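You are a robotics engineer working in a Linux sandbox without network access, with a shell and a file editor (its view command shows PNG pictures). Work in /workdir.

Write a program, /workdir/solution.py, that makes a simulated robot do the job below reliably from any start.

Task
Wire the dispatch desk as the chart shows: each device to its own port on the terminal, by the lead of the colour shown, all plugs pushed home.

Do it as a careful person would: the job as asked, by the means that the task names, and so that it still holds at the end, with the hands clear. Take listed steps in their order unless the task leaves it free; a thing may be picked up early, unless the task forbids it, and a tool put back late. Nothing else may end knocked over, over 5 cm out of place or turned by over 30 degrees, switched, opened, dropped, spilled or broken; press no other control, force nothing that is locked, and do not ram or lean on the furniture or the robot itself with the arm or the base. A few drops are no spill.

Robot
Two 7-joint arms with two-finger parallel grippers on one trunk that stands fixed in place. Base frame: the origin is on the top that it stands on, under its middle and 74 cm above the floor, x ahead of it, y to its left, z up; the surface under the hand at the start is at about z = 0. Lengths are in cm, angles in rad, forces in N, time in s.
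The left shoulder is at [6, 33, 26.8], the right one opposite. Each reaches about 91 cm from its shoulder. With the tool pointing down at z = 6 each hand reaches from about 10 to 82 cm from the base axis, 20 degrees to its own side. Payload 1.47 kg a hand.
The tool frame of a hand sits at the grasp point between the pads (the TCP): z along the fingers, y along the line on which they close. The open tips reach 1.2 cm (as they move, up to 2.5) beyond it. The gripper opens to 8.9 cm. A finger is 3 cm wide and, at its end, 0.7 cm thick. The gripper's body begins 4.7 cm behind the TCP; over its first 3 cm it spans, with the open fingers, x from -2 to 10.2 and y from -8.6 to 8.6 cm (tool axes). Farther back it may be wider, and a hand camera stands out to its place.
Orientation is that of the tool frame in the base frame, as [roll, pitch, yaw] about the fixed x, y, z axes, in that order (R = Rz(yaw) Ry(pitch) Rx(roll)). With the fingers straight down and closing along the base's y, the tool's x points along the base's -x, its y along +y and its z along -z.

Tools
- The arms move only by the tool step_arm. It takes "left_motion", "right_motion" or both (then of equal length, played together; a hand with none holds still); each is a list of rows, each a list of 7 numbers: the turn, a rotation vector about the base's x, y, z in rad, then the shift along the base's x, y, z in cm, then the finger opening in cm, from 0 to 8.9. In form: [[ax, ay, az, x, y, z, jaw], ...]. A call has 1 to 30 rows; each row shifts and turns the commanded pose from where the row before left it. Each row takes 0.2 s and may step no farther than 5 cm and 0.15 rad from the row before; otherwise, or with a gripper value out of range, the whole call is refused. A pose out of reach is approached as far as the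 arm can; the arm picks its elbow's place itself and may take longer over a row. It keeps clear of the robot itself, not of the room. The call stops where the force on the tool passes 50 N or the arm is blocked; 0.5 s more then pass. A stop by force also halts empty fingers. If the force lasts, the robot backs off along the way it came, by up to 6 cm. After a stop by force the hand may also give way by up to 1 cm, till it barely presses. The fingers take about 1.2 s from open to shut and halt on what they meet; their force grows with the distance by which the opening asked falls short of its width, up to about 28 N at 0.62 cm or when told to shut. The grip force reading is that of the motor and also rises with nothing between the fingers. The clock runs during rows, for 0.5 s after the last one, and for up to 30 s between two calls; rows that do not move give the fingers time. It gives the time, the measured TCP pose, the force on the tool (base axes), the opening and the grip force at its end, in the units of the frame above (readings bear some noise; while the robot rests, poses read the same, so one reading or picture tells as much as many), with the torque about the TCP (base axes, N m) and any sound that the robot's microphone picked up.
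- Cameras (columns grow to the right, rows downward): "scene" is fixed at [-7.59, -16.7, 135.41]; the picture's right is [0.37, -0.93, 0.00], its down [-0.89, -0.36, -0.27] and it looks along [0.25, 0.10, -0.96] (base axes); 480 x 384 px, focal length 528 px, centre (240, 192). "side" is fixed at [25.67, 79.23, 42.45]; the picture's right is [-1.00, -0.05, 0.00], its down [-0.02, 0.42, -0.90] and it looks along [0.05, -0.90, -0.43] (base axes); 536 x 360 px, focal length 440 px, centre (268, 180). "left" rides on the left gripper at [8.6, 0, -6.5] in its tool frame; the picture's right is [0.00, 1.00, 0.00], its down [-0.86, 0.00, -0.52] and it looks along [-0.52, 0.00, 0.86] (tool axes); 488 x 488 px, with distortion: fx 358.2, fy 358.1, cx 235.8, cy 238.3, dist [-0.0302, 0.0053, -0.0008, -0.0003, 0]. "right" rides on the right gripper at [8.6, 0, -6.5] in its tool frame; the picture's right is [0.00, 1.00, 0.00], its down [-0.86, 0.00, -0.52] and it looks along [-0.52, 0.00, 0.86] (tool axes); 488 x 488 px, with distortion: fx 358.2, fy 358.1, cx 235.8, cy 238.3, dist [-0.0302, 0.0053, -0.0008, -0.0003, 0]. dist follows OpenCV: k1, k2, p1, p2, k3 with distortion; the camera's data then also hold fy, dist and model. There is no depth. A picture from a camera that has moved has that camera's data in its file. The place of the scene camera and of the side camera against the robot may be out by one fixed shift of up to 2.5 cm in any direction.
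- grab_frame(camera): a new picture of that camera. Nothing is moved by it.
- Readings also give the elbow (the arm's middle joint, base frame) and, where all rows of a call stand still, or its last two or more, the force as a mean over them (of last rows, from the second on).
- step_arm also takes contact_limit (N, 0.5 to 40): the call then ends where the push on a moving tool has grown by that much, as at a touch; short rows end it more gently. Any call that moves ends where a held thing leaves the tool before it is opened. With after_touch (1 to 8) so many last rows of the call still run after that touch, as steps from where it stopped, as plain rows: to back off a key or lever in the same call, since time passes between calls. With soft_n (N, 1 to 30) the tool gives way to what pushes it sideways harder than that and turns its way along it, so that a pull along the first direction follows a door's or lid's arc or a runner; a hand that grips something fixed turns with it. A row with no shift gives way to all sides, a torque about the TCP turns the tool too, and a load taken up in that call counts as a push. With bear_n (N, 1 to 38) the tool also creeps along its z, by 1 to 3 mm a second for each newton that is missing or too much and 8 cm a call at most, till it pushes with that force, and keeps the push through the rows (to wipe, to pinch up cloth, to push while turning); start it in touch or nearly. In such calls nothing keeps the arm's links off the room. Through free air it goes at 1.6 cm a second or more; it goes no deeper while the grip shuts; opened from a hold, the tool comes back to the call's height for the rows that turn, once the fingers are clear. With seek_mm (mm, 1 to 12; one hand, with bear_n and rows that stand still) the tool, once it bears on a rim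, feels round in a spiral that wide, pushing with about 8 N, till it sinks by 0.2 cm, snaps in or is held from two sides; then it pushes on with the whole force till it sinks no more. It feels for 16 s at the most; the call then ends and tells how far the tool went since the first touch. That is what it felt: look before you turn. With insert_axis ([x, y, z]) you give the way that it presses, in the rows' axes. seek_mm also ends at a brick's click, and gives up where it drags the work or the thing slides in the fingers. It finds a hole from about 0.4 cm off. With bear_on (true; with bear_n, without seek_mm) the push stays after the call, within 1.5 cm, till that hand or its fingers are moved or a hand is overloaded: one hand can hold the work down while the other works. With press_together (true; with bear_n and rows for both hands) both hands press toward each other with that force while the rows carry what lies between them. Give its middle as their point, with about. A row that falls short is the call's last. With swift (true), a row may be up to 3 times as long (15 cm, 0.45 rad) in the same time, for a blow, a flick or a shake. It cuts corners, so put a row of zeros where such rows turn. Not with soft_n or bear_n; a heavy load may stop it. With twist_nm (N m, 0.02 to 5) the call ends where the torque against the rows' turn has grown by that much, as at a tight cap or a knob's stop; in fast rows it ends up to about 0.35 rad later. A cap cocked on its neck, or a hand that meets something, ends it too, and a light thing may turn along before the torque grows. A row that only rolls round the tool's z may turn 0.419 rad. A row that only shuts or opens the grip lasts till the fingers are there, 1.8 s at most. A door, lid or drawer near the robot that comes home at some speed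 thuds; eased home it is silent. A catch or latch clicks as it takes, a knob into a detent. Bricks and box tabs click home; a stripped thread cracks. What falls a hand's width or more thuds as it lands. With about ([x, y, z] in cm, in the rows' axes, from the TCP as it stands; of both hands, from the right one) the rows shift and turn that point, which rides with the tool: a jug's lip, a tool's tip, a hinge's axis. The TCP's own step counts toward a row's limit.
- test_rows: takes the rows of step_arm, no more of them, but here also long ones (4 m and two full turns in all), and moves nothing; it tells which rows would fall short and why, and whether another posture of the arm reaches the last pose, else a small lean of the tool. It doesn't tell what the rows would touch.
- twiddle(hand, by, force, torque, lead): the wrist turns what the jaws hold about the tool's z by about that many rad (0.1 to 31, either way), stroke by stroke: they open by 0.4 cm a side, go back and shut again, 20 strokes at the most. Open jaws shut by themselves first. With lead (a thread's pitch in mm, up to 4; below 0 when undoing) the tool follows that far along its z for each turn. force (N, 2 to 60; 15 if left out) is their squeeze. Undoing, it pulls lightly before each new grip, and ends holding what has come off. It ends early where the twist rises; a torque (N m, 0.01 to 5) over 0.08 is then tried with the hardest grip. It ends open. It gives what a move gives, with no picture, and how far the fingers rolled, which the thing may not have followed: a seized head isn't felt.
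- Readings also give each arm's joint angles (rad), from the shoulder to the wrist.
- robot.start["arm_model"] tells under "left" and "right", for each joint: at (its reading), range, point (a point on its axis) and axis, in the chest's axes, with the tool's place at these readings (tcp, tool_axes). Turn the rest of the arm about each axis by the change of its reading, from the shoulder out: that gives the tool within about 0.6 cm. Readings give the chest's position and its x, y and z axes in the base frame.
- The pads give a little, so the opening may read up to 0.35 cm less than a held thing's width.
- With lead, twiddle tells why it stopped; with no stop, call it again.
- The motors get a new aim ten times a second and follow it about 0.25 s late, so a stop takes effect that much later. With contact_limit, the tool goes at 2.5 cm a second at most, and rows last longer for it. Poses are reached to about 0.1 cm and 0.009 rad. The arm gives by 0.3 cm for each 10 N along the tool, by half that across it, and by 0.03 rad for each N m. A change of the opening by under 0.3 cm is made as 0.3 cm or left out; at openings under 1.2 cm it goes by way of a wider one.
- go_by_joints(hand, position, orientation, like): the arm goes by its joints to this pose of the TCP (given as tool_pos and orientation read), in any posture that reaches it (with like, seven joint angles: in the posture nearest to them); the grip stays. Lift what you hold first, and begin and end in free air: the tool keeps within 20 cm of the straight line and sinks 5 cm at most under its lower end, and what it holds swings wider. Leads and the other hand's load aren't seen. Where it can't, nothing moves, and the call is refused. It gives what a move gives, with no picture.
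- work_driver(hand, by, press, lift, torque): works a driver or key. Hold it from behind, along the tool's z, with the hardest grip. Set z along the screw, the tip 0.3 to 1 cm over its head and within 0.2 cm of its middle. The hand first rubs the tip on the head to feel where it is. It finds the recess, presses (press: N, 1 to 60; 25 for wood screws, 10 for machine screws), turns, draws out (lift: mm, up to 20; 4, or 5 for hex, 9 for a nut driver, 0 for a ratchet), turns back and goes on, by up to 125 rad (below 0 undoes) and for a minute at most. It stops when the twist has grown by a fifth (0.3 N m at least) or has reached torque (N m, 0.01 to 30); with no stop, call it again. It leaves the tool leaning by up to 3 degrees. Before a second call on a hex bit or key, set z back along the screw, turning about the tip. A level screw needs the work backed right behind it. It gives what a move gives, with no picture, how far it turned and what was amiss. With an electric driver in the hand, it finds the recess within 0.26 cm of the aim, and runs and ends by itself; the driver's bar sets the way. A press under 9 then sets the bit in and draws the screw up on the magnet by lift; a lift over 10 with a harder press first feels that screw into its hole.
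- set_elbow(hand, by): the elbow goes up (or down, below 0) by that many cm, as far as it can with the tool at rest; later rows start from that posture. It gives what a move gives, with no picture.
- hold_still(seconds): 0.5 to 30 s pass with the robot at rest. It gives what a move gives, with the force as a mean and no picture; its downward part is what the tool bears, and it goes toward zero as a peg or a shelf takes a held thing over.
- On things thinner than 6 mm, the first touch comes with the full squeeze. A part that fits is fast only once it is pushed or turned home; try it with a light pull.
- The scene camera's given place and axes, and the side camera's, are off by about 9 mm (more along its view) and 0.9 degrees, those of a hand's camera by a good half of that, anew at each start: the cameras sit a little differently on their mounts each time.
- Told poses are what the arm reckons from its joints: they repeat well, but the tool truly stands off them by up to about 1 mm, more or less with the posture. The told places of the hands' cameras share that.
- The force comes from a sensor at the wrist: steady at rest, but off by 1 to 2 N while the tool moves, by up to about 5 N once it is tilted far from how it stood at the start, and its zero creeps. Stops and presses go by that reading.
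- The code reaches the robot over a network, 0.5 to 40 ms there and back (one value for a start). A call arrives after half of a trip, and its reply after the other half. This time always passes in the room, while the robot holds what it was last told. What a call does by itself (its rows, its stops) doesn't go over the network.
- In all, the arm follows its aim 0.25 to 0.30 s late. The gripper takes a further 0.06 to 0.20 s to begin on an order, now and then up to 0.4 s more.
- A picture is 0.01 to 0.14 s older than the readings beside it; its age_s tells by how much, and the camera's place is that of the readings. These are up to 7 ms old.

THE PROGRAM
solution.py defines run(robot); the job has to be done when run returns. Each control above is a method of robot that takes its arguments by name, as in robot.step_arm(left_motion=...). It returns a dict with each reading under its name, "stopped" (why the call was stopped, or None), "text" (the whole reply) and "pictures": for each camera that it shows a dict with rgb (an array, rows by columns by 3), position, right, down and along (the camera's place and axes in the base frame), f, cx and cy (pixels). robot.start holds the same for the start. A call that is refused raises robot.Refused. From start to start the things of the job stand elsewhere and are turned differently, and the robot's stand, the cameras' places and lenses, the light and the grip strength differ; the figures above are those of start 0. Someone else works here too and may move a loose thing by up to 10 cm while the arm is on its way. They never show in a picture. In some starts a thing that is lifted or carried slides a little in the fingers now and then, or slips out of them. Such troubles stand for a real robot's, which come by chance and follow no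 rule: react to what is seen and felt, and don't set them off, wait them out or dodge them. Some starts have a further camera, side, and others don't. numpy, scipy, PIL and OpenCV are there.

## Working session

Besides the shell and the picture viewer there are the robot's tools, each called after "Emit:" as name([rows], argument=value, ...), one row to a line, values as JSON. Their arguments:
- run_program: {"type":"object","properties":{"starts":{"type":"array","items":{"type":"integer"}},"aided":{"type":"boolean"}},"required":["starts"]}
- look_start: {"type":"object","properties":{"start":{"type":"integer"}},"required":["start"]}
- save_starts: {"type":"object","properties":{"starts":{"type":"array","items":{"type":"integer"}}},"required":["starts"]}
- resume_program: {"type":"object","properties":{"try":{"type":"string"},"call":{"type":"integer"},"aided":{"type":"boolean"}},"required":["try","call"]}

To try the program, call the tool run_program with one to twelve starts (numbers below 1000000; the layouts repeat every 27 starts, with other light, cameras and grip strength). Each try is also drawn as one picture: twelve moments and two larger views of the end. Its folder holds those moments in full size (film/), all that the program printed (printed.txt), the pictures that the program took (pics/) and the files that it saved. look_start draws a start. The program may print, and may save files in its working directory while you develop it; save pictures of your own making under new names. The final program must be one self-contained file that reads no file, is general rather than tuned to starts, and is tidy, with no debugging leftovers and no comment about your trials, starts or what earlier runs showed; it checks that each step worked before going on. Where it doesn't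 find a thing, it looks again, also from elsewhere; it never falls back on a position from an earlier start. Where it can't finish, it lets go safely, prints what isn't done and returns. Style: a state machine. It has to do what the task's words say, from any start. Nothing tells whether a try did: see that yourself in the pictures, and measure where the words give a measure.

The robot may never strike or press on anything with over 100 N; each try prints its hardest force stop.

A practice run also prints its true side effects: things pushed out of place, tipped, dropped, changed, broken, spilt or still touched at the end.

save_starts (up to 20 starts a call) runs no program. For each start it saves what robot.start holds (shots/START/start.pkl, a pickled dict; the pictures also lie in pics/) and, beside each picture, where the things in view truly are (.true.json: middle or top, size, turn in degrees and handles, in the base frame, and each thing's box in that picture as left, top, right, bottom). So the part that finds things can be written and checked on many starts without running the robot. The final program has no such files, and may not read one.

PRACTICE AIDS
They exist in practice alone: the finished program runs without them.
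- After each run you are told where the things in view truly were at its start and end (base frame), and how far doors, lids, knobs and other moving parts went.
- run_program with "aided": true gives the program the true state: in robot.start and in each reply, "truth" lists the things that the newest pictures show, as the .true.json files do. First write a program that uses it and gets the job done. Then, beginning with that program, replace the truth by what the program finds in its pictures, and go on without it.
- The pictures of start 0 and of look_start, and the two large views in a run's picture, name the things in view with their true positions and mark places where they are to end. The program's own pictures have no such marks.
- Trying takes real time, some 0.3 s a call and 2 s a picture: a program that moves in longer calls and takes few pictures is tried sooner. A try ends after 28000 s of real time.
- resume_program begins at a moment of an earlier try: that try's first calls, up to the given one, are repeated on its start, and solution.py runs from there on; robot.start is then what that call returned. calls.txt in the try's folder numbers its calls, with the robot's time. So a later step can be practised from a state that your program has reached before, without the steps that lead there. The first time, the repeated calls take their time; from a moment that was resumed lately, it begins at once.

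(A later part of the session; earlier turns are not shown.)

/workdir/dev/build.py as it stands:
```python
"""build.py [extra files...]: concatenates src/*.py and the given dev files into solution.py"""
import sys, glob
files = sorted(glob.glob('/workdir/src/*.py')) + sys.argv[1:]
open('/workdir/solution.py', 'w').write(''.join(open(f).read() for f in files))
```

```bash
cd /workdir && cat src/f_model.py src/g_plan.py
```

```text
# ------------------------------------------------------------------- models of lead and hand

STIFFNESS = 2000.0       # a cable's bending stiffness, and ...
PLUG_DRAG = 30.0         # ... a plug's friction, both against the friction of 1 cm of cable
DEVICE_HEIGHT = 14.0
GRIP_JAW = 2.6
GRIP_LEAN = np.radians(12)
GRIP_BACK = 0.6          # the pads' middle stands this far behind the middle of the plug's body
LIFT = 5.0               # clears the seated plugs
TURN_ROLLS = np.radians((-6, 54))
WRIST_HEIGHT = 27.0      # above the finger tips

# Corners of the hand at GRIP_JAW: forward, sideways and up from the middle of the finger tips.
HAND_CORNERS = np.array([(ahead, sign * aside, above) for sign in (1, -1) for aheads, aside, above in (
    ((-1.6, 1.6), 2.0, 0.0), ((-0.8, 0.8), 2.75, 0.8), ((-1.7, 1.7), 3.4, 3.8), ((-2.0, 2.0), 6.3, 6.8),
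    ((-3.7, 3.7), 3.0, 9.5), ((-2.0, 2.0), 6.3, 9.5), ((5.8,), 2.0, 11.5), ((-11.0,), 2.0, 9.5),
    ((-11.0, 5.8), 4.0, 15.0), ((-5.0, 5.0), 5.0, 22.0), ((-5.0, 5.0), 5.0, 30.0)) for ahead in aheads])


def refined(lines, times):
    """Polylines (along the last axis but one) with each stretch cut into so many parts."""
    count = lines.shape[-2]
    marks = np.linspace(0, count - 1, (count - 1) * times + 1)
    weights = np.maximum(0, 1 - np.abs(marks[:, None] - np.arange(count)))
    return weights @ lines


def directions(nodes):
    steps = np.diff(nodes, axis=-2)
    return np.unwrap(np.arctan2(steps[..., 1], steps[..., 0]))


def dragged(nodes, held, tracks, seated):
    """The shapes that a lead takes while one of its nodes is led along each of the tracks.

    The lead is a stiff rod that slides on the desk. tracks holds x, y and the turn since the
    start for each step; seated lists the nodes that sit in a socket.
    """
    count = len(nodes) - 1
    length = np.linalg.norm(np.diff(nodes, axis=0), axis=1).mean()
    start = directions(nodes)
    index = np.arange(count + 1)
    lever = length * ((index[:count] < index[:, None]) * 1.0 - (index[:count] < held))
    bending = np.diff(np.eye(count), axis=0)
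    bending = STIFFNESS / length * bending.T @ bending
    friction = np.r_[PLUG_DRAG, np.full(count - 1, length), PLUG_DRAG]
    clamp, turning = np.zeros(count), np.zeros(count)
    for node in (held, *seated):
        friction *= 0.1 + 0.9 * ramp(np.abs(index - node) * length, 6.0, 14.0)
        clamp[min(node, count - 1)] = 20 * STIFFNESS
    turning[min(held, count - 1)] = 1
    anchored = np.isin(index, seated)
    angles = np.tile(start, (len(tracks), 1))
    shapes = [np.tile(nodes, (len(tracks), 1, 1))]
    for step in tracks.transpose(1, 0, 2)[1:]:
        rest = np.where(anchored[:, None], nodes, shapes[-1])
        for _ in range(5):
            slip = step[:, None, :2] + lever @ flat_unit(angles) - rest
            weights = np.where(anchored, 60.0, friction / (np.linalg.norm(slip, axis=2) + 0.15))
            pull = lever.T @ (weights[..., None] * slip)
            slope = (np.sum(pull * flat_unit(angles + np.pi / 2), 2) + angles @ bending
                     + clamp * (angles - start - turning * step[:, 2:]))
            curve = (lever.T * weights[:, None]) @ lever * np.cos(angles[:, None] - angles[..., None])
            curve += bending + np.eye(count) * (clamp + np.linalg.norm(pull, axis=2))[:, None]
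            angles = angles - np.linalg.solve(curve, slope[..., None])[..., 0]
        shapes.append(step[:, None, :2] + lever @ flat_unit(angles))
    return np.stack(shapes, 1)


def grip_poses(spots, lean=0.0, roll=0.0, floor=0.1, back=0.0):
    """Tool poses for gripping at spots (x, y, heading), with the lowest corner of a finger at floor."""
    height = floor + FINGER_HALF_WIDTH * np.sin(lean) + (GRIP_JAW / 2 + 0.7) * abs(np.sin(roll))
    offset = [-back, 0, height] - tip_reach(2 * BODY_HALF[1]) * tool_axes(0.0, lean, roll)[:, 2]
    heading = spots[..., 2]
    places = spots[..., :2] + offset[0] * flat_unit(heading) + offset[1] * flat_unit(heading + np.pi / 2)
    return np.stack(np.broadcast_arrays(places[..., 0], places[..., 1], offset[2], heading, lean, roll), -1)


def turning_poses(spots, way):
    """The poses in which a hand that twists a cable takes it and lets it go."""
    return np.stack([grip_poses(spots, roll=way * roll, floor=floor) for roll, floor in zip(TURN_ROLLS, (0, -0.2))], -2)


def hand_points(poses, corners):
    turns = Rotation.from_euler("ZXY", poses.reshape(-1, 6)[:, [3, 5, 4]] * [1, 1, -1]).as_matrix()
    points = (corners - [0, 0, tip_reach(GRIP_JAW)]) @ turns.transpose(0, 2, 1)
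    return poses[..., None, :3] + points.reshape(poses.shape[:-1] + (-1, 3))


def hand_room(poses, row):
    """How far the hand stays from the devices and from the robot's feet."""
    x, y, z = np.moveaxis(hand_points(poses, HAND_CORNERS), -1, 0)
    rooms = [np.max([row.face_x - x, z - DEVICE_HEIGHT, row.span[0] - y, y - row.span[1]], 0)]
    rooms += [np.hypot(x - foot[0], y - foot[1]) - radius - 1.0 for foot, radius in FEET]
    return np.min(rooms, (0, -1))


def arm_strain(hand, poses):
    """0 for poses that an arm takes with ease, 1 and more for those at the end of its range."""
    wrist = hand_points(poses, np.array([[0.0, 0.0, WRIST_HEIGHT]]))[..., 0, :2]
    reach = np.linalg.norm(wrist - BASE[hand], axis=-1)
    spare = np.linalg.norm(hand_points(poses, HAND_CORNERS)[..., :2] - BASE[OTHER[hand]], axis=-1).min(-1)
    twist = np.degrees(SIDE[hand] * (poses[..., 3] - np.arctan2(*np.moveaxis(wrist - BASE[hand], -1, 0)[::-1])))
    return (2 * ramp(reach, 20.5, 17.0) + 2 * ramp(reach, 66, 80) + 2 * ramp(spare, 15.5, 13)
            + 0.3 * ramp(twist, 0, -45) + 2 * ramp(twist, -45, -70) + 2 * ramp(twist, 260, 350))


# ----------------------------------------------------------------------------------- planning

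SHIFT_COST = 0.7
IDLE_SHIFT = 2.2         # added to the cost of a shift that gains next to nothing
AIM_GAP = 4.0            # from the plug's body to the device, where the aim is taken
SWEEP = 0.5              # the cost of dragging a cable across another lead's loose plug
BURIAL = 2.6             # the cost of a seated lead that lies on a loose one close to the devices

# Shifts that are weighed, as x, y and turn: short ones all round, and long pulls toward a plug's own side.
SHIFTS = np.array([[*(far * flat_unit(way)), turn] for far, turn in ((5, 0), (10, -0.5), (10, 0.5), (17, 0))
                   for way in np.radians(np.arange(0, 360, 30))])
PULLS = np.array([[x, y, 0.0] for x in (-12, -6, 0, 6, 12) for y in (22, 30, 38)])


@dataclass
class Move:
    """One grip and carry: into a socket, or to a better place on the desk."""
    cost: float
    hand: str
    lead: Lead
    plug: Plug               # None for a grip on the cable
    spot: np.ndarray         # x, y and the hand's heading at the grip
    style: dict              # the arguments of grip_poses
    way: np.ndarray          # the spots through which the grip is carried
    lift: float
    shape: np.ndarray        # how the lead is expected to lie afterwards
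    socket: Socket = None    # the socket to plug into
    turn_for: Socket = None  # the socket whose plug is rolled over by twisting the cable ...
    turn: int = 0            # ... and the way, about the cable's run from the left plug to the right

    @property
    def grip(self):
        return grip_poses(self.spot, **self.style)

    @property
    def carry(self):
        return [moved(step, z=self.lift) for step in grip_poses(np.vstack([self.spot, self.way[1:]]), **self.style)]

    @property
    def ending(self):
        if self.turn_for:
            return turning_poses(self.spot, -np.sign(self.style["roll"]))[-1]
        return moved(self.carry[-1], x=AIM_GAP, z=-LIFT / 2) if self.socket else moved(self.carry[-1], z=-self.lift)

    def grips_like(self, other):
        return self.hand == other.hand and np.abs(self.grip[3:] - other.grip[3:]).max() < 0.15


@dataclass
class Setback:
    """A move that has been tried, and how much it speaks against the same grip or the same carry."""
    move: Move
    weight: float
    at_grip: bool

    def against(self, move):
        tried = self.move
        if move.lead.colour != tried.lead.colour:
            return 0.0
        weary = 0.0
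        if move.socket is None and tried.socket is None and not move.turn_for:
            weary = 0.12 + 0.8 * ramp(np.linalg.norm(move.shape - tried.lead.nodes, axis=1).mean(), 5.0, 2.0)
        if np.linalg.norm(move.spot[:2] - tried.spot[:2]) > 2.5:
            return weary
        if self.at_grip:
            return weary + self.weight * (2.0 if move.grips_like(tried) else 1.2)
        if move.socket is not tried.socket:
            return weary
        same_way = np.linalg.norm((move.way - tried.way)[:, :2], axis=1).max() < 4.0
        return weary + self.weight * (1.0 + 0.5 * same_way + 0.5 * move.grips_like(tried))


class Planner:
    """Weighs the next moves. Costs count roughly the further moves that they are likely to cause."""

    def __init__(self, row, leads, setbacks):
        self.row = row
        self.setbacks = setbacks
        self.leads = leads
        self.trees = {lead.colour: cKDTree(lead.path[:, :2]) for lead in leads}

    def moves(self):
        """All the moves worth trying, the best first."""
        moves = []
        for lead in self.leads:
            for end in lead.loose_ends:
                if lead.plugs[end].quality:
                    moves += self.priced(lead, (self.turnings if self.misfit(lead, end) else self.insertions)(lead, end))
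        waiting = min(moves, key=lambda move: move.cost).lead if moves else None
        for lead in self.leads:
            for move in self.priced(lead, self.shifts(lead, waiting)) if lead.loose_ends else []:
                move.cost += IDLE_SHIFT * (move.cost > -0.15)
                moves.append(move)
        return sorted(moves, key=lambda move: move.cost)

    def priced(self, lead, moves):
        """The moves, with their costs counted from the lead's present trouble and raised by setbacks."""
        present = self.trouble(lead, lead.nodes[None], lead.loose_ends)[0]
        for move in moves:
            move.cost += sum(setback.against(move) for setback in self.setbacks) - present
            yield move

    def others(self, lead):
        return [other for other in self.leads if other is not lead]

    def misfit(self, lead, end):
        """Whether a plug has to be rolled over before it will go in."""
        return self.row.of(lead.colour)[end].misses >= 2

    def distance(self, other, points):
        return self.trees[other.colour].query(points, distance_upper_bound=8.0)[0]

    def nearest(self, other, points):
        """How far another lead is from the points, and how high it runs there if it is within a finger's sweep."""
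        gaps, index = self.trees[other.colour].query(points, distance_upper_bound=3.5)
        return gaps, np.r_[other.path[:, 2], 0][index]

    def plug_spots(self, lead, shapes, end):
        """Where the plug at one end of the shapes lies; its heading counts the turn that it needs."""
        angles = directions(shapes)
        chord = shapes[..., -1, :] - shapes[..., 0, :]
        bearing = np.arctan2(chord[..., 0], -chord[..., 1]) - np.pi / 2
        excess = angles.mean(-1) - bearing
        for seated in lead.seated_ends:
            excess = angles[..., -1] if seated else angles[..., 0] + np.pi
        angles = angles - 2 * np.pi * np.round(excess / (2 * np.pi))[..., None]
        heading = angles[..., -1] if end else angles[..., 0] + np.pi
        return np.concatenate([shapes[..., -end, :], heading[..., None]], -1)

    def clutter(self, lead, spots, back, doubt):
        """How much other leads hinder the fingers at the spots: those that lie flat, and those that stand higher."""
        flat, high = np.zeros(len(spots)), np.zeros(len(spots))
        for other in self.others(lead):
            points = other.solid
            offsets = points[:, :2] - spots[:, None, :2]
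            along = np.abs(np.sum(offsets * flat_unit(spots[:, None, 2]), 2) + back)
            aside = np.abs(np.sum(offsets * flat_unit(spots[:, None, 2] + np.pi / 2), 2))
            raised = points[:, 2] > 0.55
            gap = np.maximum(along - FINGER_HALF_WIDTH, aside - np.where(points[:, 2] > 1.2, 2.6, 2.0))
            near = ramp(gap, 0.45 + doubt, 0.15 - 0.5 * doubt)
            on_top = (other.colour in lead.under) & (aside < 0.6)
            flat = np.maximum(flat, near.max(1))
            high = np.maximum(high, (near * (raised | on_top)).max(1))
        return flat, high

    def plug_trouble(self, lead, shapes, end):
        """How hard it would be to take the plug at one end of the shapes straight to its socket."""
        spots = self.plug_spots(lead, shapes, end)
        astray = 0.2 * np.maximum(self.row.overhang(spots) + 5, 0)
        if self.misfit(lead, end):
            return astray + np.min([costs for costs, *_ in self.twists(lead, shapes, end)], 0).clip(max=2.0)
        poses = grip_poses(spots, GRIP_LEAN, back=GRIP_BACK)
        strain = np.min([arm_strain(hand, poses) for hand in HANDS], 0)
        flat, high = self.clutter(lead, spots, GRIP_BACK, 1.5)
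        room = hand_room(poses, self.row)
        parts = np.array([np.minimum(1.5 * strain, 1.5), 1.5 * ramp(room, 2.5, -0.5), 0.2 * flat + 1.2 * high])
        return 0.7 * parts.max(0) + 0.3 * parts.sum(0) + astray + 0.2 * np.maximum(-room, 0)

    def twists(self, lead, shapes, end):
        """The ways to roll over the plug at one end of the shapes: costs, hand, spots, the cable's and the hand's way."""
        for held in (NODES - 3, NODES - 4, NODES - 5) if end else (2, 3, 4):
            spots = np.c_[shapes[:, held], wrap(directions(shapes)[:, held - 1:held + 1].mean(1))]
            hindrance = 1.5 * sum(self.clutter(lead, spots, 0.0, 0.5)) + 0.2 * (held % 2 == 0)
            for half_turns, turn in product((-1, 0, 1), self.row.of(lead.colour)[end].turns):
                grips, way = spots + [0, 0, np.pi * half_turns], -turn if half_turns else turn
                poses = turning_poses(grips, way)
                room = hand_room(poses, self.row).min(1)
                costs = hindrance + 1.5 * ramp(room, 2.5, 0.5) + 0.1 * np.maximum(-room, 0)
                for hand in HANDS:
                    yield costs + arm_strain(hand, poses).max(1), hand, grips, turn, way

    def pull(self, lead, shapes, end):
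        """How far a plug has to go toward its own side; below 0 it would be pushed against its cable."""
        return (1 - 2 * end) * (self.row.of(lead.colour)[end].place[1] - shapes[..., -end, 1])

    def depth(self, points):
        """1 for points close to the devices, where seated cables hang in the air, 0 for those well out."""
        return ramp(points[..., 0], self.row.face_x - 16, self.row.face_x - 7)

    def in_the_way(self, points, lead):
        """How deep the points lie in the place that a lead will take once both its plugs are in."""
        left, right = (socket.place[1] for socket in self.row.of(lead.colour))
        return np.max(self.depth(points) * (points[..., 1] < left + 2) * (points[..., 1] > right - 2), -1, initial=0.0)

    def trouble(self, lead, shapes, loose):
        """What a lead that lies in the shapes with these ends loose would still cost, itself and the others."""
        points = refined(shapes, 5)
        depth = self.depth(points)
        cost = ramp(points[:, 8:-8, 0].max(1), self.row.face_x - 5, self.row.face_x)
        troubles = {end: self.plug_trouble(lead, shapes, end) for end in loose}
        if len(loose) == 1:
            cost += 0.5 + troubles[loose[0]] + 0.4 * depth[:, -loose[0]]
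        elif loose:
            pulls = [self.pull(lead, shapes, end) for end in loose]
            cost += np.min([troubles[end] + troubles[1 - end] * (0.2 + 0.8 * ramp(pulls[end], 12.0, 0.0))
                            + 2.5 * ramp(pulls[end], -8.0, -24.0) for end in loose], 0)
            cost += 1.2 * depth.mean(1) + 0.4 * depth.max(1)
        for other in self.others(lead):
            crossings = ramp(self.distance(other, points), 1.5, 0.4)
            beneath = other.colour in lead.under
            seated = bool(other.seated_ends) if beneath else len(loose) < 2
            cover = np.max(crossings * (0.55 + BURIAL * depth if seated else 0.25), 1)
            if loose if beneath else other.loose_ends:
                doomed = self.in_the_way(other.path[other.path[:, 2] < 0.9], lead) * (seated and not beneath)
                cost += np.maximum(cover, BURIAL * doomed)
            for end in other.loose_ends:
                offsets = points - other.plugs[end].centre[:2]
                weight = (1.0 if other.seated_ends else 0.5) * (2 - len(loose) / 2)
                cost += 0.8 * weight * ramp(np.linalg.norm(offsets, axis=2).min(1), 4.0, 1.5)
                if not loose:
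                    swept = np.unwrap(np.arctan2(offsets[..., 1], offsets[..., 0]))
                    cost += 0.4 * weight * (np.abs(swept[:, -1] - swept[:, 0]) > np.pi)
        return cost

    def relief(self, lead, shapes, waiting):
        """What a shift gains by making way for the lead that waits, and by moving plugs that could not be taken."""
        gain = np.zeros(len(shapes))
        if waiting and waiting is not lead and not lead.seated_ends:
            before, after = (self.in_the_way(refined(nodes, 3), waiting) for nodes in (lead.nodes, shapes))
            gain += BURIAL * (before - after)
        for end in lead.loose_ends:
            place = lead.plugs[end].centre[:2]
            failed = sum(setback.weight for setback in self.setbacks if setback.move.lead.colour == lead.colour
                         and np.linalg.norm(setback.move.spot[:2] - place) < 2.5)
            failed += 2.0 * (not lead.plugs[end].quality)
            gain += min(failed, 2.5) * ramp(np.linalg.norm(shapes[:, -end] - place, axis=1), 2.0, 8.0)
        return gain

    def risk(self, lead, held, films, lifts):
        """What may go wrong while a lead is lifted and dragged through the shapes of each film."""
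        overhang = np.maximum(self.row.overhang(films).max(2), 0)
        cost = 2 * (overhang.max(1) - overhang[:, 0])
        carried, points = refined(films[:, :, held], 4), refined(films, 3)
        aloft = np.abs(np.linspace(0, 1, points.shape[2]) - held / (NODES - 1)) * lead.length < 1.6 * lifts[:, None]
        tails = [end for end in lead.loose_ends if end * (NODES - 1) != held]
        for other in self.others(lead):
            if other.colour in lead.under:
                covered = lead.path[self.distance(other, lead.path[:, :2]) < 0.5, :2]
                nearest = np.linalg.norm(covered - films[0, 0, held], axis=1).min(initial=20.0)
                cost += 0.2 + ramp(lifts, 1.5, LIFT) * ramp(nearest, 14.0, 6.0) * (1.0 if other.loose_ends else 0.5)
                cost += (1.2 if other.seated_ends else 0.5) * (self.distance(other, carried).min(1) < 0.6)
            for end in other.loose_ends:
                gaps = np.linalg.norm(points - other.plugs[end].centre[:2], axis=3)
                swept = ramp(np.where(aloft[:, None], 9.0, gaps).min(2), 2.2, 1.2)
                cost += SWEEP * (swept.max(1) - swept[:, 0])
            for end in tails:
                gaps, heights = self.nearest(other, refined(films[:, :, -end], 3))
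                cost += np.max(ramp(gaps, 2.0, 1.0) * (0.08 + 0.4 * ramp(heights, 0.4, 2.0)), 1)
        for end in tails:
            trail = films[:, :, -end]
            cost += ramp(trail[..., 0].max(1) - np.maximum(trail[:, 0, 0], self.row.face_x - 4), 0.0, 4.0)
            for foot, radius in FEET:
                cost += 0.5 * ramp(np.linalg.norm(trail[:, 1:] - foot, axis=2).min(1), radius + 2, radius - 1)
        return cost

    def tautness(self, lead, held, tracks):
        """How much tighter than is good the cable between a seated plug and the grip would be drawn."""
        worst = np.zeros(len(tracks))
        for end in lead.seated_ends:
            boot = lead.plugs[end].centre[:2] - [BOOT_END, 0]
            length = abs(held / (NODES - 1) - end) * lead.length - 2 * BOOT_END
            away = directions(lead.nodes)[min(held, NODES - 2)] + np.pi * (1 - end)
            slack = length - np.linalg.norm(tracks[..., :2] + BOOT_END * flat_unit(away + tracks[..., 2]) - boot, axis=2)
            worst = np.minimum(slack[:, 0], 3.0) - slack.min(1)
        return np.maximum(worst, 0)

    def outcomes(self, lead, held, ways, loose):
        """Cost, lift and final shape of a lead for each way of the held node."""
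        tracks = refined(ways - [0, 0, ways[0, 0, 2]], 10)
        films = dragged(lead.nodes, held, tracks, [end * (NODES - 1) for end in lead.seated_ends])
        low = loose == lead.loose_ends and (lead.under or 0 < held < NODES - 1)
        lifts = np.full(len(ways), 2.0 if low else LIFT)
        for other in self.others(lead):
            lifts = np.maximum(lifts, self.nearest(other, tracks[..., :2])[1].max(1) + 1.4)
        travel = np.linalg.norm(np.diff(ways[..., :2], axis=1), axis=2).sum(1)
        costs = (self.trouble(lead, films[:, -1], loose) + self.risk(lead, held, films, lifts)
                 + self.tautness(lead, held, tracks) + 0.003 * travel)
        return costs, lifts, films[:, -1]

    def offers(self, lead, plug, ways, style, costs, lifts, shapes, socket=None):
        """The best few of the ways for each hand that can take the grip."""
        room = hand_room(grip_poses(ways[0, 0], **style), self.row)
        if room < 0.15:
            return
        carries = grip_poses(refined(ways, 5), **style) + lifts[:, None, None] * np.eye(6)[2]
        costs = costs + ramp(room, 0.6, 0.15) + 3 * ramp(hand_room(carries[:, 1:], self.row).min(1), 0.6, -0.4)
        if socket is None:
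            costs = costs + 3 * ramp(hand_room(grip_poses(ways[:, -1], **style), self.row), 1.0, 0.0)
        for hand in HANDS:
            strain = arm_strain(hand, carries).max(1)
            for best in np.argsort(costs + strain)[:3]:
                if strain[best] < 1.8:
                    yield Move(costs[best] + strain[best], hand, lead, plug, ways[best, 0], style,
                               ways[best], lifts[best], shapes[best], socket)

    def insertions(self, lead, end):
        plug, socket, side = lead.plugs[end], self.row.of(lead.colour)[end], 1 - 2 * end
        heading = self.plug_spots(lead, lead.nodes, end)[2]
        start = np.r_[plug.centre[:2], heading + wrap(plug.heading - heading)]
        goal = np.array([socket.place[0] - BODY_HALF[0] - AIM_GAP, socket.place[1], 0.0])
        ways = [np.linspace(start, goal, 4)]
        for depth in (9, 13, 17, 21, 25):
            for beyond in (-10, 0, 8, 16):
                turn = np.array([self.row.face_x - depth, goal[1] + side * beyond, 0.6 * start[2]])
                lane = np.array([turn[0], start[1] + np.clip((turn[1] - start[1]) / 3, -10, 10), start[2]])
                ways.append([start, lane, turn, goal])
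        ways = np.array(ways)
        home = np.concatenate([ways, ways[:, -1:] + [AIM_GAP, 0, 0]], 1)
        costs, *rest = self.outcomes(lead, end * (NODES - 1), home, [e for e in lead.loose_ends if e != end])
        if not lead.seated_ends:
            costs += 4 * ramp(self.pull(lead, lead.nodes, end), -8.0, -24.0) - 0.6
        flat, high = (part[0] for part in self.clutter(lead, start[None], GRIP_BACK, 0.0))
        floor = max(plug.centre[2] - BODY_HALF[2], 0.45 if flat > 0.2 else 0.1)
        style = dict(lean=GRIP_LEAN, floor=floor, back=GRIP_BACK)
        return self.offers(lead, plug, ways, style, costs + 0.15 * flat + 2 * high - 0.5, *rest, socket)

    def turnings(self, lead, end):
        nodes, socket = lead.nodes, self.row.of(lead.colour)[end]
        staying = self.trouble(lead, nodes[None], lead.loose_ends)[0]
        for (cost,), hand, (spot,), turn, way in self.twists(lead, nodes[None], end):
            if hand_room(turning_poses(spot, way), self.row).min() > 0.8 and cost < 2.0:
                yield Move(staying + cost - 1.5, hand, lead, None, spot, dict(roll=way * TURN_ROLLS[0], floor=0.0),
                           np.array([spot, spot]), LIFT, nodes, turn_for=socket, turn=turn)

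    def shifts(self, lead, waiting):
        nodes = lead.nodes
        for held in (0, 2, 3, 4, 5, 6, 7, 8, 9, 10, 12):
            end = {0: 0, NODES - 1: 1}.get(held)
            plug = None if end is None else lead.plugs[end]
            if any(abs(held - end * (NODES - 1)) < 5 for end in lead.seated_ends) or (plug and not plug.quality):
                continue
            if plug:
                start, steps = np.r_[plug.centre[:2], plug.heading], np.vstack([SHIFTS, PULLS * (1 - 2 * end)])
            else:
                start, steps = np.r_[nodes[held], directions(nodes)[held - 1:held + 1].mean()], SHIFTS
            ways = np.stack([np.tile(start, (len(steps), 1)), start + steps], 1)
            costs, lifts, shapes = self.outcomes(lead, held, ways, lead.loose_ends)
            flat, high = (part[0] for part in self.clutter(lead, start[None], 0.0, 0.0))
            costs += SHIFT_COST - self.relief(lead, shapes, waiting) + 2 * high + (0.15 * flat if plug else 0.25 + 2 * flat)
            for end in lead.loose_ends:
                inward = (nodes[held] - nodes[-end]) / max(np.linalg.norm(nodes[held] - nodes[-end]), 1.0)
                costs += 0.05 * np.maximum(-steps[:, :2] @ inward, 0)
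            for heading in wrap(start[2]) + np.pi * np.array([-1, 0, 1]):
                for roll in np.radians((0, -16, 16, -22, 22, -28, 28) if plug else (0,)):
                    floor = 0.08 if not plug else 0.45 if flat > 0.2 and not roll else 0.1
                    yield from self.offers(lead, plug, ways + [0, 0, heading - start[2]], dict(roll=roll, floor=floor),
                                           costs + 1.5 * roll ** 2, lifts, shapes)
```

```bash
cd /workdir && python3 dev/build.py dev/x_log.py dev/x_run.py && rm -rf dev/src_022 && cp -r src dev/src_022 && python3 -c "import ast;ast.parse(open('solution.py').read())" && wc solution.py
```

```text
 1806 10985 92399 solution.py
```

Emit:
run_program(starts=[45,47,49,50,26,28,29,31,32,33])

```text
start 45: the program ran to its end; ended at 1501 s after 915 calls; force stops 2, the hardest at 50 N; side effects: none; picture: runs/022_start45/film.png
truly, at the start (base frame, cm): blue lead middle [27.9, -1.4, 0.5]; blue plug middle [28.7, 22.0, 0.8], turned -2.0 degrees; blue plug middle [26.7, -24.7, 0.8], turned 178.0 degrees; green lead middle [17.5, -24.6, 0.3]; green plug middle [14.6, -6.9, 0.8], turned 9.0 degrees; green plug middle [20.3, -42.3, 0.8], turned -171.0 degrees; red lead middle [27.7, 9.6, 0.3]; red plug middle [23.3, 26.5, 0.8], turned 4.0 degrees; red plug middle [33.9, -7.0, 0.8], turned -164.0 degrees; white lead middle [28.5, -17.5, 0.3]; white plug middle [24.0, 1.4, 0.8], turned 14.0 degrees; white plug middle [31.3, -36.5, 0.8], turned -176.0 degrees; yellow lead middle [27.9, 29.3, 0.3]; yellow plug middle [23.1, 48.3, 0.8], turned 14.0 degrees; yellow plug middle [32.8, 10.2, 0.8], turned -166.0 degrees; wiring chart middle [62.9, -3.5, 13.3], turned -91.0 degrees
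truly, at the end (base frame, cm): blue lead middle [24.2, 18.6, 0.8]; blue plug middle [37.4, 31.6, 3.4], turned -92.0 degrees; blue plug middle [29.9, 2.3, 1.1], turned -106.0 degrees; green lead middle [17.5, -24.6, 0.3]; green plug middle [14.6, -6.9, 0.8], turned 9.0 degrees; green plug middle [20.3, -42.3, 0.8], turned -171.0 degrees; red lead middle [31.5, -7.5, 3.3]; red plug middle [37.4, -2.0, 3.3], turned -90.0 degrees; red plug middle [37.4, -19.0, 3.4], turned -91.0 degrees; white lead middle [30.3, -15.0, 2.0]; white plug middle [37.4, -5.6, 3.3], turned -90.0 degrees; white plug middle [37.4, -29.0, 3.4], turned -91.0 degrees; yellow lead middle [27.2, -41.9, 0.8]; yellow plug middle [27.9, -30.0, 0.8], turned -39.0 degrees; yellow plug middle [37.6, -39.6, 3.4], turned -88.0 degrees
Not done: no plug is home in the sockets for green at y = 17, green at y = 5, blue at y = 2, yellow at y = -9
rpL16 wIR wIL bpL16 bpR16 bpL16 ypR16 rIR bpR16 bpR bpL rIL ypL16 ypR bIL !nosnap !check>press !press>check !check>press !press>check ypL22 ypR bIR !stop ypL16 ypR ypL16 bcR yIR yIL !approach>look bcR yIL !grip>release yIR !grip>release yIL !grip>release ycR yIR !stop ycR bIL !aim>put_down !look>finish clock 1501 real 5439

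start 47: the program ran to its end; ended at 1673 s after 990 calls; force stops 2, the hardest at 50 N; side effects: none; picture: runs/022_start47/film.png
truly, at the start (base frame, cm): blue lead middle [36.0, -18.9, 0.3]; blue plug middle [36.0, 4.5, 0.8], turned 0.0 degrees; blue plug middle [36.0, -42.4, 0.8], turned 180.0 degrees; green lead middle [26.2, -43.7, 0.3]; green plug middle [20.4, -26.7, 0.8], turned 19.0 degrees; green plug middle [32.0, -60.7, 0.8], turned -161.0 degrees; red lead middle [32.3, -1.0, 0.3]; red plug middle [30.0, 16.8, 0.8], turned 9.0 degrees; red plug middle [33.6, -18.9, 0.8], turned -179.0 degrees; white lead middle [32.9, -42.8, 0.3]; white plug middle [26.2, -24.5, 0.8], turned 20.0 degrees; white plug middle [39.5, -61.1, 0.8], turned -160.0 degrees; yellow lead middle [12.3, 2.5, 0.3]; yellow plug middle [10.2, 22.0, 0.8], turned 6.0 degrees; yellow plug middle [14.3, -17.0, 0.8], turned -174.0 degrees; wiring chart middle [63.9, -13.2, 13.3], turned -91.0 degrees
truly, at the end (base frame, cm): blue lead middle [27.5, 7.1, 1.4]; blue plug middle [37.4, 21.5, 3.4], turned -89.0 degrees; blue plug middle [37.3, -8.3, 3.4], turned -93.0 degrees; green lead middle [28.1, 1.9, 1.8]; green plug middle [37.4, 7.0, 3.4], turned -90.0 degrees; green plug middle [37.4, -4.8, 3.5], turned -90.0 degrees; red lead middle [28.6, -19.8, 1.5]; red plug middle [37.4, -12.0, 3.3], turned -89.0 degrees; red plug middle [37.4, -29.0, 3.3], turned -90.0 degrees; white lead middle [25.9, -30.1, 1.0]; white plug middle [32.6, -17.2, 0.8], turned -59.0 degrees; white plug middle [37.4, -39.0, 3.4], turned -90.0 degrees; yellow lead middle [27.9, -53.7, 1.0]; yellow plug middle [23.9, -42.2, 0.8], turned -34.0 degrees; yellow plug middle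 [37.6, -49.6, 3.4], turned -88.0 degrees
Not done: no plug is home in the sockets for white at y = -16, yellow at y = -19
rcR wpR bpL28 bIL bIL gpR16 rIR wpL16 rIL gIL gIR wIR wIL !nosnap !check>press !press>check !check>press !press>check !check>press !press>check yIR ypR !plan>plan !plan>plan ycR ycR ypR ypR ypR ypR16 ycR ycR ycR ypR16 !plan>plan !plan>plan !plan>plan ycR ypR16 ypR16 !approach>look ypR28 !approach>look ycR ycR ycR ycR !look>finish clock 1673 real 5464

start 49: the program ran to its end; ended at 963 s after 548 calls; force stops 0; side effects: none; picture: runs/022_start49/film.png
truly, at the start (base frame, cm): blue lead middle [35.5, 22.3, 0.3]; blue plug middle [35.8, 45.7, 0.8], turned -1.0 degrees; blue plug middle [35.1, -1.2, 0.8], turned 179.0 degrees; green lead middle [11.4, -1.4, 0.3]; green plug middle [14.6, 16.2, 0.8], turned -10.0 degrees; green plug middle [8.2, -19.1, 0.8], turned 170.0 degrees; red lead middle [22.9, 45.0, 0.4]; red plug middle [29.4, 61.7, 0.8], turned -22.0 degrees; red plug middle [16.5, 28.2, 0.8], turned 159.0 degrees; white lead middle [24.9, -5.8, 0.3]; white plug middle [24.6, 13.7, 0.8], turned 1.0 degrees; white plug middle [25.3, -25.2, 0.8], turned -179.0 degrees; yellow lead middle [29.2, 51.7, 0.3]; yellow plug middle [25.8, 71.0, 0.8], turned 10.0 degrees; yellow plug middle [32.6, 32.3, 0.8], turned -170.0 degrees; wiring chart middle [63.9, 17.6, 13.3], turned -89.0 degrees
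truly, at the end (base frame, cm): blue lead middle [27.5, 37.2, 1.4]; blue plug middle [37.4, 51.5, 3.4], turned -90.0 degrees; blue plug middle [37.4, 21.7, 3.4], turned -92.0 degrees; green lead middle [28.1, 32.0, 1.9]; green plug middle [37.4, 37.0, 3.4], turned -90.0 degrees; green plug middle [37.4, 25.2, 3.5], turned -90.0 degrees; red lead middle [28.6, 10.4, 1.8]; red plug middle [37.4, 18.0, 3.4], turned -90.0 degrees; red plug middle [37.4, 1.0, 3.5], turned -90.0 degrees; white lead middle [29.5, 4.1, 1.5]; white plug middle [37.5, 14.4, 3.4], turned -90.0 degrees; white plug middle [37.5, -8.9, 3.4], turned -91.0 degrees; yellow lead middle [31.3, -4.1, 2.2]; yellow plug middle [37.6, 10.8, 3.4], turned -90.0 degrees; yellow plug middle [37.6, -19.5, 3.4], turned -91.0 degrees
All plugs are home.
bpL28 bcL wIL ypL16 wIR yIR rpL bpL bcL rpL22 yIL bIL bIL rIL rIR gIL gIL clock 963 real 3101

start 50: the program ran to its end; ended at 929 s after 521 calls; force stops 0; side effects: none; picture: runs/022_start50/film.png
truly, at the start (base frame, cm): blue lead middle [30.3, -11.8, 0.4]; blue plug middle [29.9, 11.5, 0.8], turned 2.0 degrees; blue plug middle [29.3, -35.0, 0.8], turned 176.0 degrees; green lead middle [34.8, -16.6, 0.3]; green plug middle [33.0, 1.2, 0.8], turned 5.0 degrees; green plug middle [37.5, -34.4, 0.8], turned -169.0 degrees; red lead middle [27.7, 28.8, 0.3]; red plug middle [31.3, 46.4, 0.8], turned -12.0 degrees; red plug middle [24.1, 11.2, 0.8], turned 168.0 degrees; white lead middle [31.8, -28.1, 0.3]; white plug middle [27.6, -9.4, 0.8], turned 4.0 degrees; white plug middle [36.1, -46.7, 0.8], turned -170.0 degrees; yellow lead middle [19.3, 19.3, 0.3]; yellow plug middle [14.6, 38.4, 0.8], turned 14.0 degrees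; yellow plug middle [24.0, 0.2, 0.8], turned -166.0 degrees; wiring chart middle [62.9, -0.6, 13.3], turned -85.0 degrees
truly, at the end (base frame, cm): blue lead middle [27.5, 16.7, 1.6]; blue plug middle [37.4, 31.5, 3.4], turned -89.0 degrees; blue plug middle [37.4, 1.6, 3.4], turned -90.0 degrees; green lead middle [28.1, 11.4, 1.6]; green plug middle [37.4, 17.0, 3.4], turned -90.0 degrees; green plug middle [37.4, 5.2, 3.4], turned -89.0 degrees; red lead middle [28.7, -9.5, 1.6]; red plug middle [37.4, -2.0, 3.4], turned -90.0 degrees; red plug middle [37.4, -19.0, 3.4], turned -90.0 degrees; white lead middle [28.9, -16.8, 1.6]; white plug middle [37.5, -5.6, 3.4], turned -90.0 degrees; white plug middle [37.5, -29.0, 3.4], turned -90.0 degrees; yellow lead middle [31.3, -24.3, 2.8]; yellow plug middle [37.6, -9.2, 3.5], turned -89.0 degrees; yellow plug middle [37.6, -39.4, 3.4], turned -92.0 degrees
All plugs are home.
wpL gpR16 bpR rpR gIL gIR bpR wIR rIR rIL bpR wIL bIL bIR yIR yIR clock 929 real 3003

start 26: the program ran to its end; ended at 1778 s after 1066 calls; force stops 1, the hardest at 50 N; side effects: none; picture: runs/022_start26/film.png
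truly, at the start (base frame, cm): blue lead middle [32.0, -22.3, 0.3]; blue plug middle [32.9, 0.9, 0.8], turned -4.0 degrees; blue plug middle [34.5, -45.6, 0.8], turned -167.0 degrees; green lead middle [26.2, -36.5, 0.3]; green plug middle [21.5, -19.1, 0.8], turned 16.0 degrees; green plug middle [31.5, -53.8, 0.8], turned -158.0 degrees; red lead middle [33.2, 6.1, 0.3]; red plug middle [33.1, 24.0, 0.8], turned 0.0 degrees; red plug middle [33.3, -11.8, 0.8], turned -180.0 degrees; white lead middle [20.3, -28.4, 0.3]; white plug middle [15.6, -9.5, 0.8], turned 14.0 degrees; white plug middle [25.0, -47.3, 0.8], turned -166.0 degrees; yellow lead middle [10.0, 2.0, 0.3]; yellow plug middle [12.4, 21.5, 0.8], turned -7.0 degrees; yellow plug middle [7.5, -17.5, 0.8], turned 173.0 degrees; wiring chart middle [63.6, -11.1, 13.3], turned -91.0 degrees
truly, at the end (base frame, cm): blue lead middle [27.6, 7.1, 1.4]; blue plug middle [37.4, 21.5, 3.4], turned -89.0 degrees; blue plug middle [37.4, -8.3, 3.4], turned -91.0 degrees; green lead middle [28.2, 0.9, 1.7]; green plug middle [37.4, 7.0, 3.4], turned -91.0 degrees; green plug middle [37.4, -4.8, 3.4], turned -90.0 degrees; red lead middle [28.9, -19.3, 1.8]; red plug middle [37.4, -12.0, 3.4], turned -90.0 degrees; red plug middle [37.4, -29.0, 3.4], turned -90.0 degrees; white lead middle [28.9, -26.8, 1.5]; white plug middle [37.5, -15.6, 3.4], turned -89.0 degrees; white plug middle [37.4, -39.0, 3.4], turned -91.0 degrees; yellow lead middle [27.8, -51.0, 1.0]; yellow plug middle [23.7, -37.2, 0.8], turned 5.0 degrees; yellow plug middle [37.6, -49.5, 3.4], turned -90.0 degrees
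Not done: no plug is home in the sockets for yellow at y = -19
gpL16 rcR rcL rcL bpR22 rpL bIL bIR wpR wIR wpR rpL16 gIL ycR gIR wIR rIR rIL !nosnap !check>press !press>check yIR ypR !plan>plan !plan>plan ycR ypR16 ycR ycR ycR ycR ycR ycR ypR16 ycR ycR ycR ycR ycR ycR ycR ycR !look>finish clock 1778 real 5438

start 28: the program ran to its end; ended at 1116 s after 655 calls; force stops 0; side effects: none; picture: runs/022_start28/film.png
truly, at the start (base frame, cm): blue lead middle [27.3, 2.3, 0.3]; blue plug middle [27.5, 25.6, 0.8], turned 0.0 degrees; blue plug middle [25.9, -20.9, 0.8], turned 172.0 degrees; green lead middle [30.3, -36.0, 0.3]; green plug middle [35.3, -18.9, 0.8], turned -6.0 degrees; green plug middle [24.6, -53.1, 0.8], turned 166.0 degrees; red lead middle [34.1, 15.4, 0.3]; red plug middle [33.6, 33.3, 0.8], turned 1.0 degrees; red plug middle [34.5, -2.6, 0.8], turned -179.0 degrees; white lead middle [31.9, -30.8, 0.4]; white plug middle [31.0, -11.5, 0.8], turned 1.0 degrees; white plug middle [31.3, -49.9, 0.8], turned 168.0 degrees; yellow lead middle [24.7, 25.8, 0.3]; yellow plug middle [30.4, 44.6, 0.8], turned -17.0 degrees; yellow plug middle [19.1, 7.0, 0.8], turned 163.0 degrees; wiring chart middle [64.0, -1.1, 13.3], turned -91.0 degrees
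truly, at the end (base frame, cm): blue lead middle [27.5, 16.9, 1.4]; blue plug middle [37.4, 31.4, 3.4], turned -88.0 degrees; blue plug middle [37.4, 1.7, 3.4], turned -91.0 degrees; green lead middle [28.0, 11.6, 1.8]; green plug middle [37.4, 17.1, 3.4], turned -91.0 degrees; green plug middle [37.4, 5.2, 3.5], turned -89.0 degrees; red lead middle [28.6, -9.7, 1.9]; red plug middle [37.4, -1.9, 3.4], turned -92.0 degrees; red plug middle [37.4, -19.0, 3.4], turned -91.0 degrees; white lead middle [28.9, -16.8, 1.5]; white plug middle [37.5, -5.6, 3.4], turned -89.0 degrees; white plug middle [37.5, -29.0, 3.3], turned -90.0 degrees; yellow lead middle [31.4, -24.3, 2.6]; yellow plug middle [37.6, -9.2, 3.4], turned -89.0 degrees; yellow plug middle [37.6, -39.4, 3.4], turned -91.0 degrees
All plugs are home.
rpR22 rpL ypL16 gpR bIL wcR rcR bIR gIR !stop gIL wpR16 wcR gIR wIL wIR !nosnap !check>press !press>check !check>press !press>check wIR yIR yIL rIR rIL clock 1116 real 3652

start 29: the program ran to its end; ended at 727 s after 440 calls; force stops 0; side effects: none; picture: runs/022_start29/film.png
truly, at the start (base frame, cm): blue lead middle [33.3, -4.3, 0.3]; blue plug middle [31.2, 19.0, 0.8], turned 5.0 degrees; blue plug middle [35.3, -27.7, 0.8], turned -175.0 degrees; green lead middle [17.7, -26.2, 0.3]; green plug middle [21.3, -8.6, 0.8], turned -11.0 degrees; green plug middle [14.1, -43.8, 0.8], turned 169.0 degrees; red lead middle [29.5, 18.5, 0.4]; red plug middle [25.4, 35.9, 0.8], turned 16.0 degrees; red plug middle [35.5, 1.4, 0.8], turned -164.0 degrees; white lead middle [25.8, -23.3, 0.3]; white plug middle [27.1, -3.9, 0.8], turned -4.0 degrees; white plug middle [24.5, -42.7, 0.8], turned 176.0 degrees; yellow lead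 middle [16.5, 22.8, 0.3]; yellow plug middle [15.9, 42.4, 0.8], turned 2.0 degrees; yellow plug middle [17.2, 3.1, 0.8], turned -178.0 degrees; wiring chart middle [63.2, -1.6, 13.3], turned -93.0 degrees
truly, at the end (base frame, cm): blue lead middle [27.5, 16.7, 1.4]; blue plug middle [37.4, 31.4, 3.4], turned -87.0 degrees; blue plug middle [37.4, 1.7, 3.4], turned -92.0 degrees; green lead middle [28.1, 12.1, 1.8]; green plug middle [37.4, 17.1, 3.4], turned -92.0 degrees; green plug middle [37.4, 5.2, 3.4], turned -90.0 degrees; red lead middle [28.6, -9.9, 1.7]; red plug middle [37.4, -2.0, 3.5], turned -89.0 degrees; red plug middle [37.4, -18.9, 3.4], turned -92.0 degrees; white lead middle [29.5, -16.3, 1.6]; white plug middle [37.5, -5.6, 3.4], turned -90.0 degrees; white plug middle [37.5, -29.0, 3.4], turned -90.0 degrees; yellow lead middle [31.4, -24.3, 2.8]; yellow plug middle [37.7, -9.2, 3.4], turned -90.0 degrees; yellow plug middle [37.7, -39.5, 3.4], turned -90.0 degrees
All plugs are home.
rpR28 bIL bIR wIL !plan>plan wcR !plan>plan wIR rIR gcR rIL gIR gIR yIR yIL clock 727 real 2345

start 31: the program ran to its end; ended at 1031 s after 609 calls; force stops 0; side effects: none; picture: runs/022_start31/film.png
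truly, at the start (base frame, cm): blue lead middle [34.2, -3.4, 0.3]; blue plug middle [36.4, 20.0, 0.8], turned -4.0 degrees; blue plug middle [31.9, -26.7, 0.8], turned 178.0 degrees; green lead middle [14.5, -4.5, 0.3]; green plug middle [16.3, 13.4, 0.8], turned -6.0 degrees; green plug middle [12.7, -22.4, 0.8], turned 174.0 degrees; red lead middle [28.1, 27.5, 0.3]; red plug middle [23.6, 44.8, 0.8], turned 14.0 degrees; red plug middle [32.5, 10.1, 0.8], turned -166.0 degrees; white lead middle [31.0, -20.5, 0.3]; white plug middle [27.3, -1.4, 0.8], turned 11.0 degrees; white plug middle [34.7, -39.6, 0.8], turned -169.0 degrees; yellow lead middle [17.6, 34.0, 0.3]; yellow plug middle [12.6, 53.1, 0.8], turned 15.0 degrees; yellow plug middle [22.5, 15.0, 0.8], turned -165.0 degrees; ticket roll middle [62.0, 44.0, 4.0], turned -90.0 degrees
truly, at the end (base frame, cm): blue lead middle [28.0, 27.3, 1.7]; blue plug middle [37.4, 41.4, 3.4], turned -88.0 degrees; blue plug middle [37.4, 11.6, 3.4], turned -91.0 degrees; green lead middle [28.1, 21.7, 1.5]; green plug middle [37.4, 27.0, 3.4], turned -90.0 degrees; green plug middle [37.4, 15.2, 3.4], turned -90.0 degrees; red lead middle [28.7, 1.4, 1.8]; red plug middle [37.4, 8.0, 3.4], turned -90.0 degrees; red plug middle [37.4, -8.9, 3.4], turned -94.0 degrees; white lead middle [28.9, -6.7, 1.5]; white plug middle [37.5, 4.4, 3.4], turned -90.0 degrees; white plug middle [37.5, -19.0, 3.4], turned -91.0 degrees; yellow lead middle [31.4, -14.3, 2.8]; yellow plug middle [37.6, 0.8, 3.4], turned -89.0 degrees; yellow plug middle [37.6, -29.4, 3.4], turned -91.0 degrees
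All plugs are home.
wIL bcR bcR wIL ypL rIR rIL gIL gIR bcL yIR yIL bcR !grip>release bcL bcL !grip>release bcL bIL !stop bcL bIL bIL clock 1031 real 3535

start 32: the program ran to its end; ended at 906 s after 524 calls; force stops 0; side effects: none; picture: runs/022_start32/film.png
truly, at the start (base frame, cm): blue lead middle [32.8, -8.9, 0.3]; blue plug middle [30.6, 14.5, 0.8], turned 5.0 degrees; blue plug middle [35.0, -32.2, 0.8], turned -175.0 degrees; green lead middle [14.4, -20.9, 0.3]; green plug middle [19.7, -38.1, 0.8], turned -163.0 degrees; red lead middle [36.8, 26.5, 0.3]; red plug middle [37.0, 44.4, 0.8], turned -1.0 degrees; red plug middle [36.6, 8.5, 0.8], turned 179.0 degrees; white lead middle [25.9, -28.4, 0.3]; white plug middle [23.9, -9.0, 0.8], turned 6.0 degrees; white plug middle [27.9, -47.8, 0.8], turned -174.0 degrees; yellow lead middle [24.4, 21.4, 0.3]; yellow plug middle [24.5, 41.0, 0.8], turned 0.0 degrees; yellow plug middle [24.4, 1.7, 0.8], turned 180.0 degrees; wiring chart middle [63.5, -0.8, 13.3], turned -93.0 degrees; ticket roll middle [62.0, 34.0, 4.0], turned -90.0 degrees
truly, at the end (base frame, cm): blue lead middle [27.5, 16.8, 1.4]; blue plug middle [37.4, 31.4, 3.4], turned -88.0 degrees; blue plug middle [37.4, 1.7, 3.4], turned -91.0 degrees; green lead middle [28.1, 12.1, 1.7]; green plug middle [37.4, 17.1, 3.4], turned -92.0 degrees; green plug middle [37.4, 5.2, 3.4], turned -90.0 degrees; red lead middle [28.6, -9.2, 2.1]; red plug middle [37.4, -1.9, 3.5], turned -93.0 degrees; red plug middle [37.4, -19.0, 3.4], turned -91.0 degrees; white lead middle [28.9, -16.8, 1.5]; white plug middle [37.5, -5.6, 3.4], turned -90.0 degrees; white plug middle [37.4, -29.0, 3.4], turned -90.0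 degrees; yellow lead middle [31.4, -24.2, 2.7]; yellow plug middle [37.6, -9.2, 3.4], turned -91.0 degrees; yellow plug middle [37.6, -39.4, 3.4], turned -92.0 degrees
All plugs are home.
gpL28 bIL rpL22 bIR wIL wIR rpL16 rpL28 rpL28 yIR yIL !plan>plan rpL rIL rIL gIL gIR clock 906 real 3051

start 33: the program ran to its end; ended at 1282 s after 754 calls; force stops 0; side effects: none; picture: runs/022_start33/film.png
truly, at the start (base frame, cm): blue lead middle [33.4, -7.8, 0.3]; blue plug middle [34.0, 15.6, 0.8], turned -1.0 degrees; blue plug middle [32.8, -31.3, 0.8], turned 179.0 degrees; green lead middle [13.8, -12.5, 0.3]; green plug middle [7.6, 4.3, 0.8], turned 20.0 degrees; green plug middle [20.1, -29.3, 0.8], turned -160.0 degrees; red lead middle [31.3, 31.9, 0.3]; red plug middle [35.6, 49.3, 0.8], turned -14.0 degrees; red plug middle [27.0, 14.5, 0.8], turned 166.0 degrees; white lead middle [24.9, -22.7, 0.3]; white plug middle [25.1, -3.2, 0.8], turned 0.0 degrees; white plug middle [24.7, -42.1, 0.8], turned 180.0 degrees; yellow lead middle [18.1, 23.1, 0.3]; yellow plug middle [22.9, 42.2, 0.8], turned -14.0 degrees; yellow plug middle [13.3, 4.1, 0.8], turned 166.0 degrees; wiring chart middle [62.4, 2.7, 13.3], turned -91.0 degrees
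truly, at the end (base frame, cm): blue lead middle [28.3, 22.5, 1.4]; blue plug middle [37.4, 36.5, 3.4], turned -91.0 degrees; blue plug middle [37.4, 6.6, 3.5], turned -90.0 degrees; green lead middle [28.1, 17.0, 1.7]; green plug middle [37.4, 22.0, 3.4], turned -90.0 degrees; green plug middle [37.4, 10.2, 3.4], turned -90.0 degrees; red lead middle [28.6, -4.7, 1.5]; red plug middle [37.4, 3.0, 3.3], turned -90.0 degrees; red plug middle [37.4, -14.0, 3.4], turned -91.0 degrees; white lead middle [30.6, -9.3, 1.7]; white plug middle [37.4, -0.5, 3.4], turned -93.0 degrees; white plug middle [37.4, -23.9, 3.4], turned -93.0 degrees; yellow lead middle [31.5, -19.3, 2.6]; yellow plug middle [37.6, -4.2, 3.4], turned -90.0 degrees; yellow plug middle [37.6, -34.5, 3.4], turned -91.0 degrees
All plugs are home.
gpR16 bcR wIL gpR16 rpR wIR bcR bpR bpR16 bpR bpL16 bpR16 rIR bIL bcL rIL bIR !grip>release yIR yIL bIR !grip>release bcR bIR !plan>plan gpL gIL gIR clock 1282 real 4321
```

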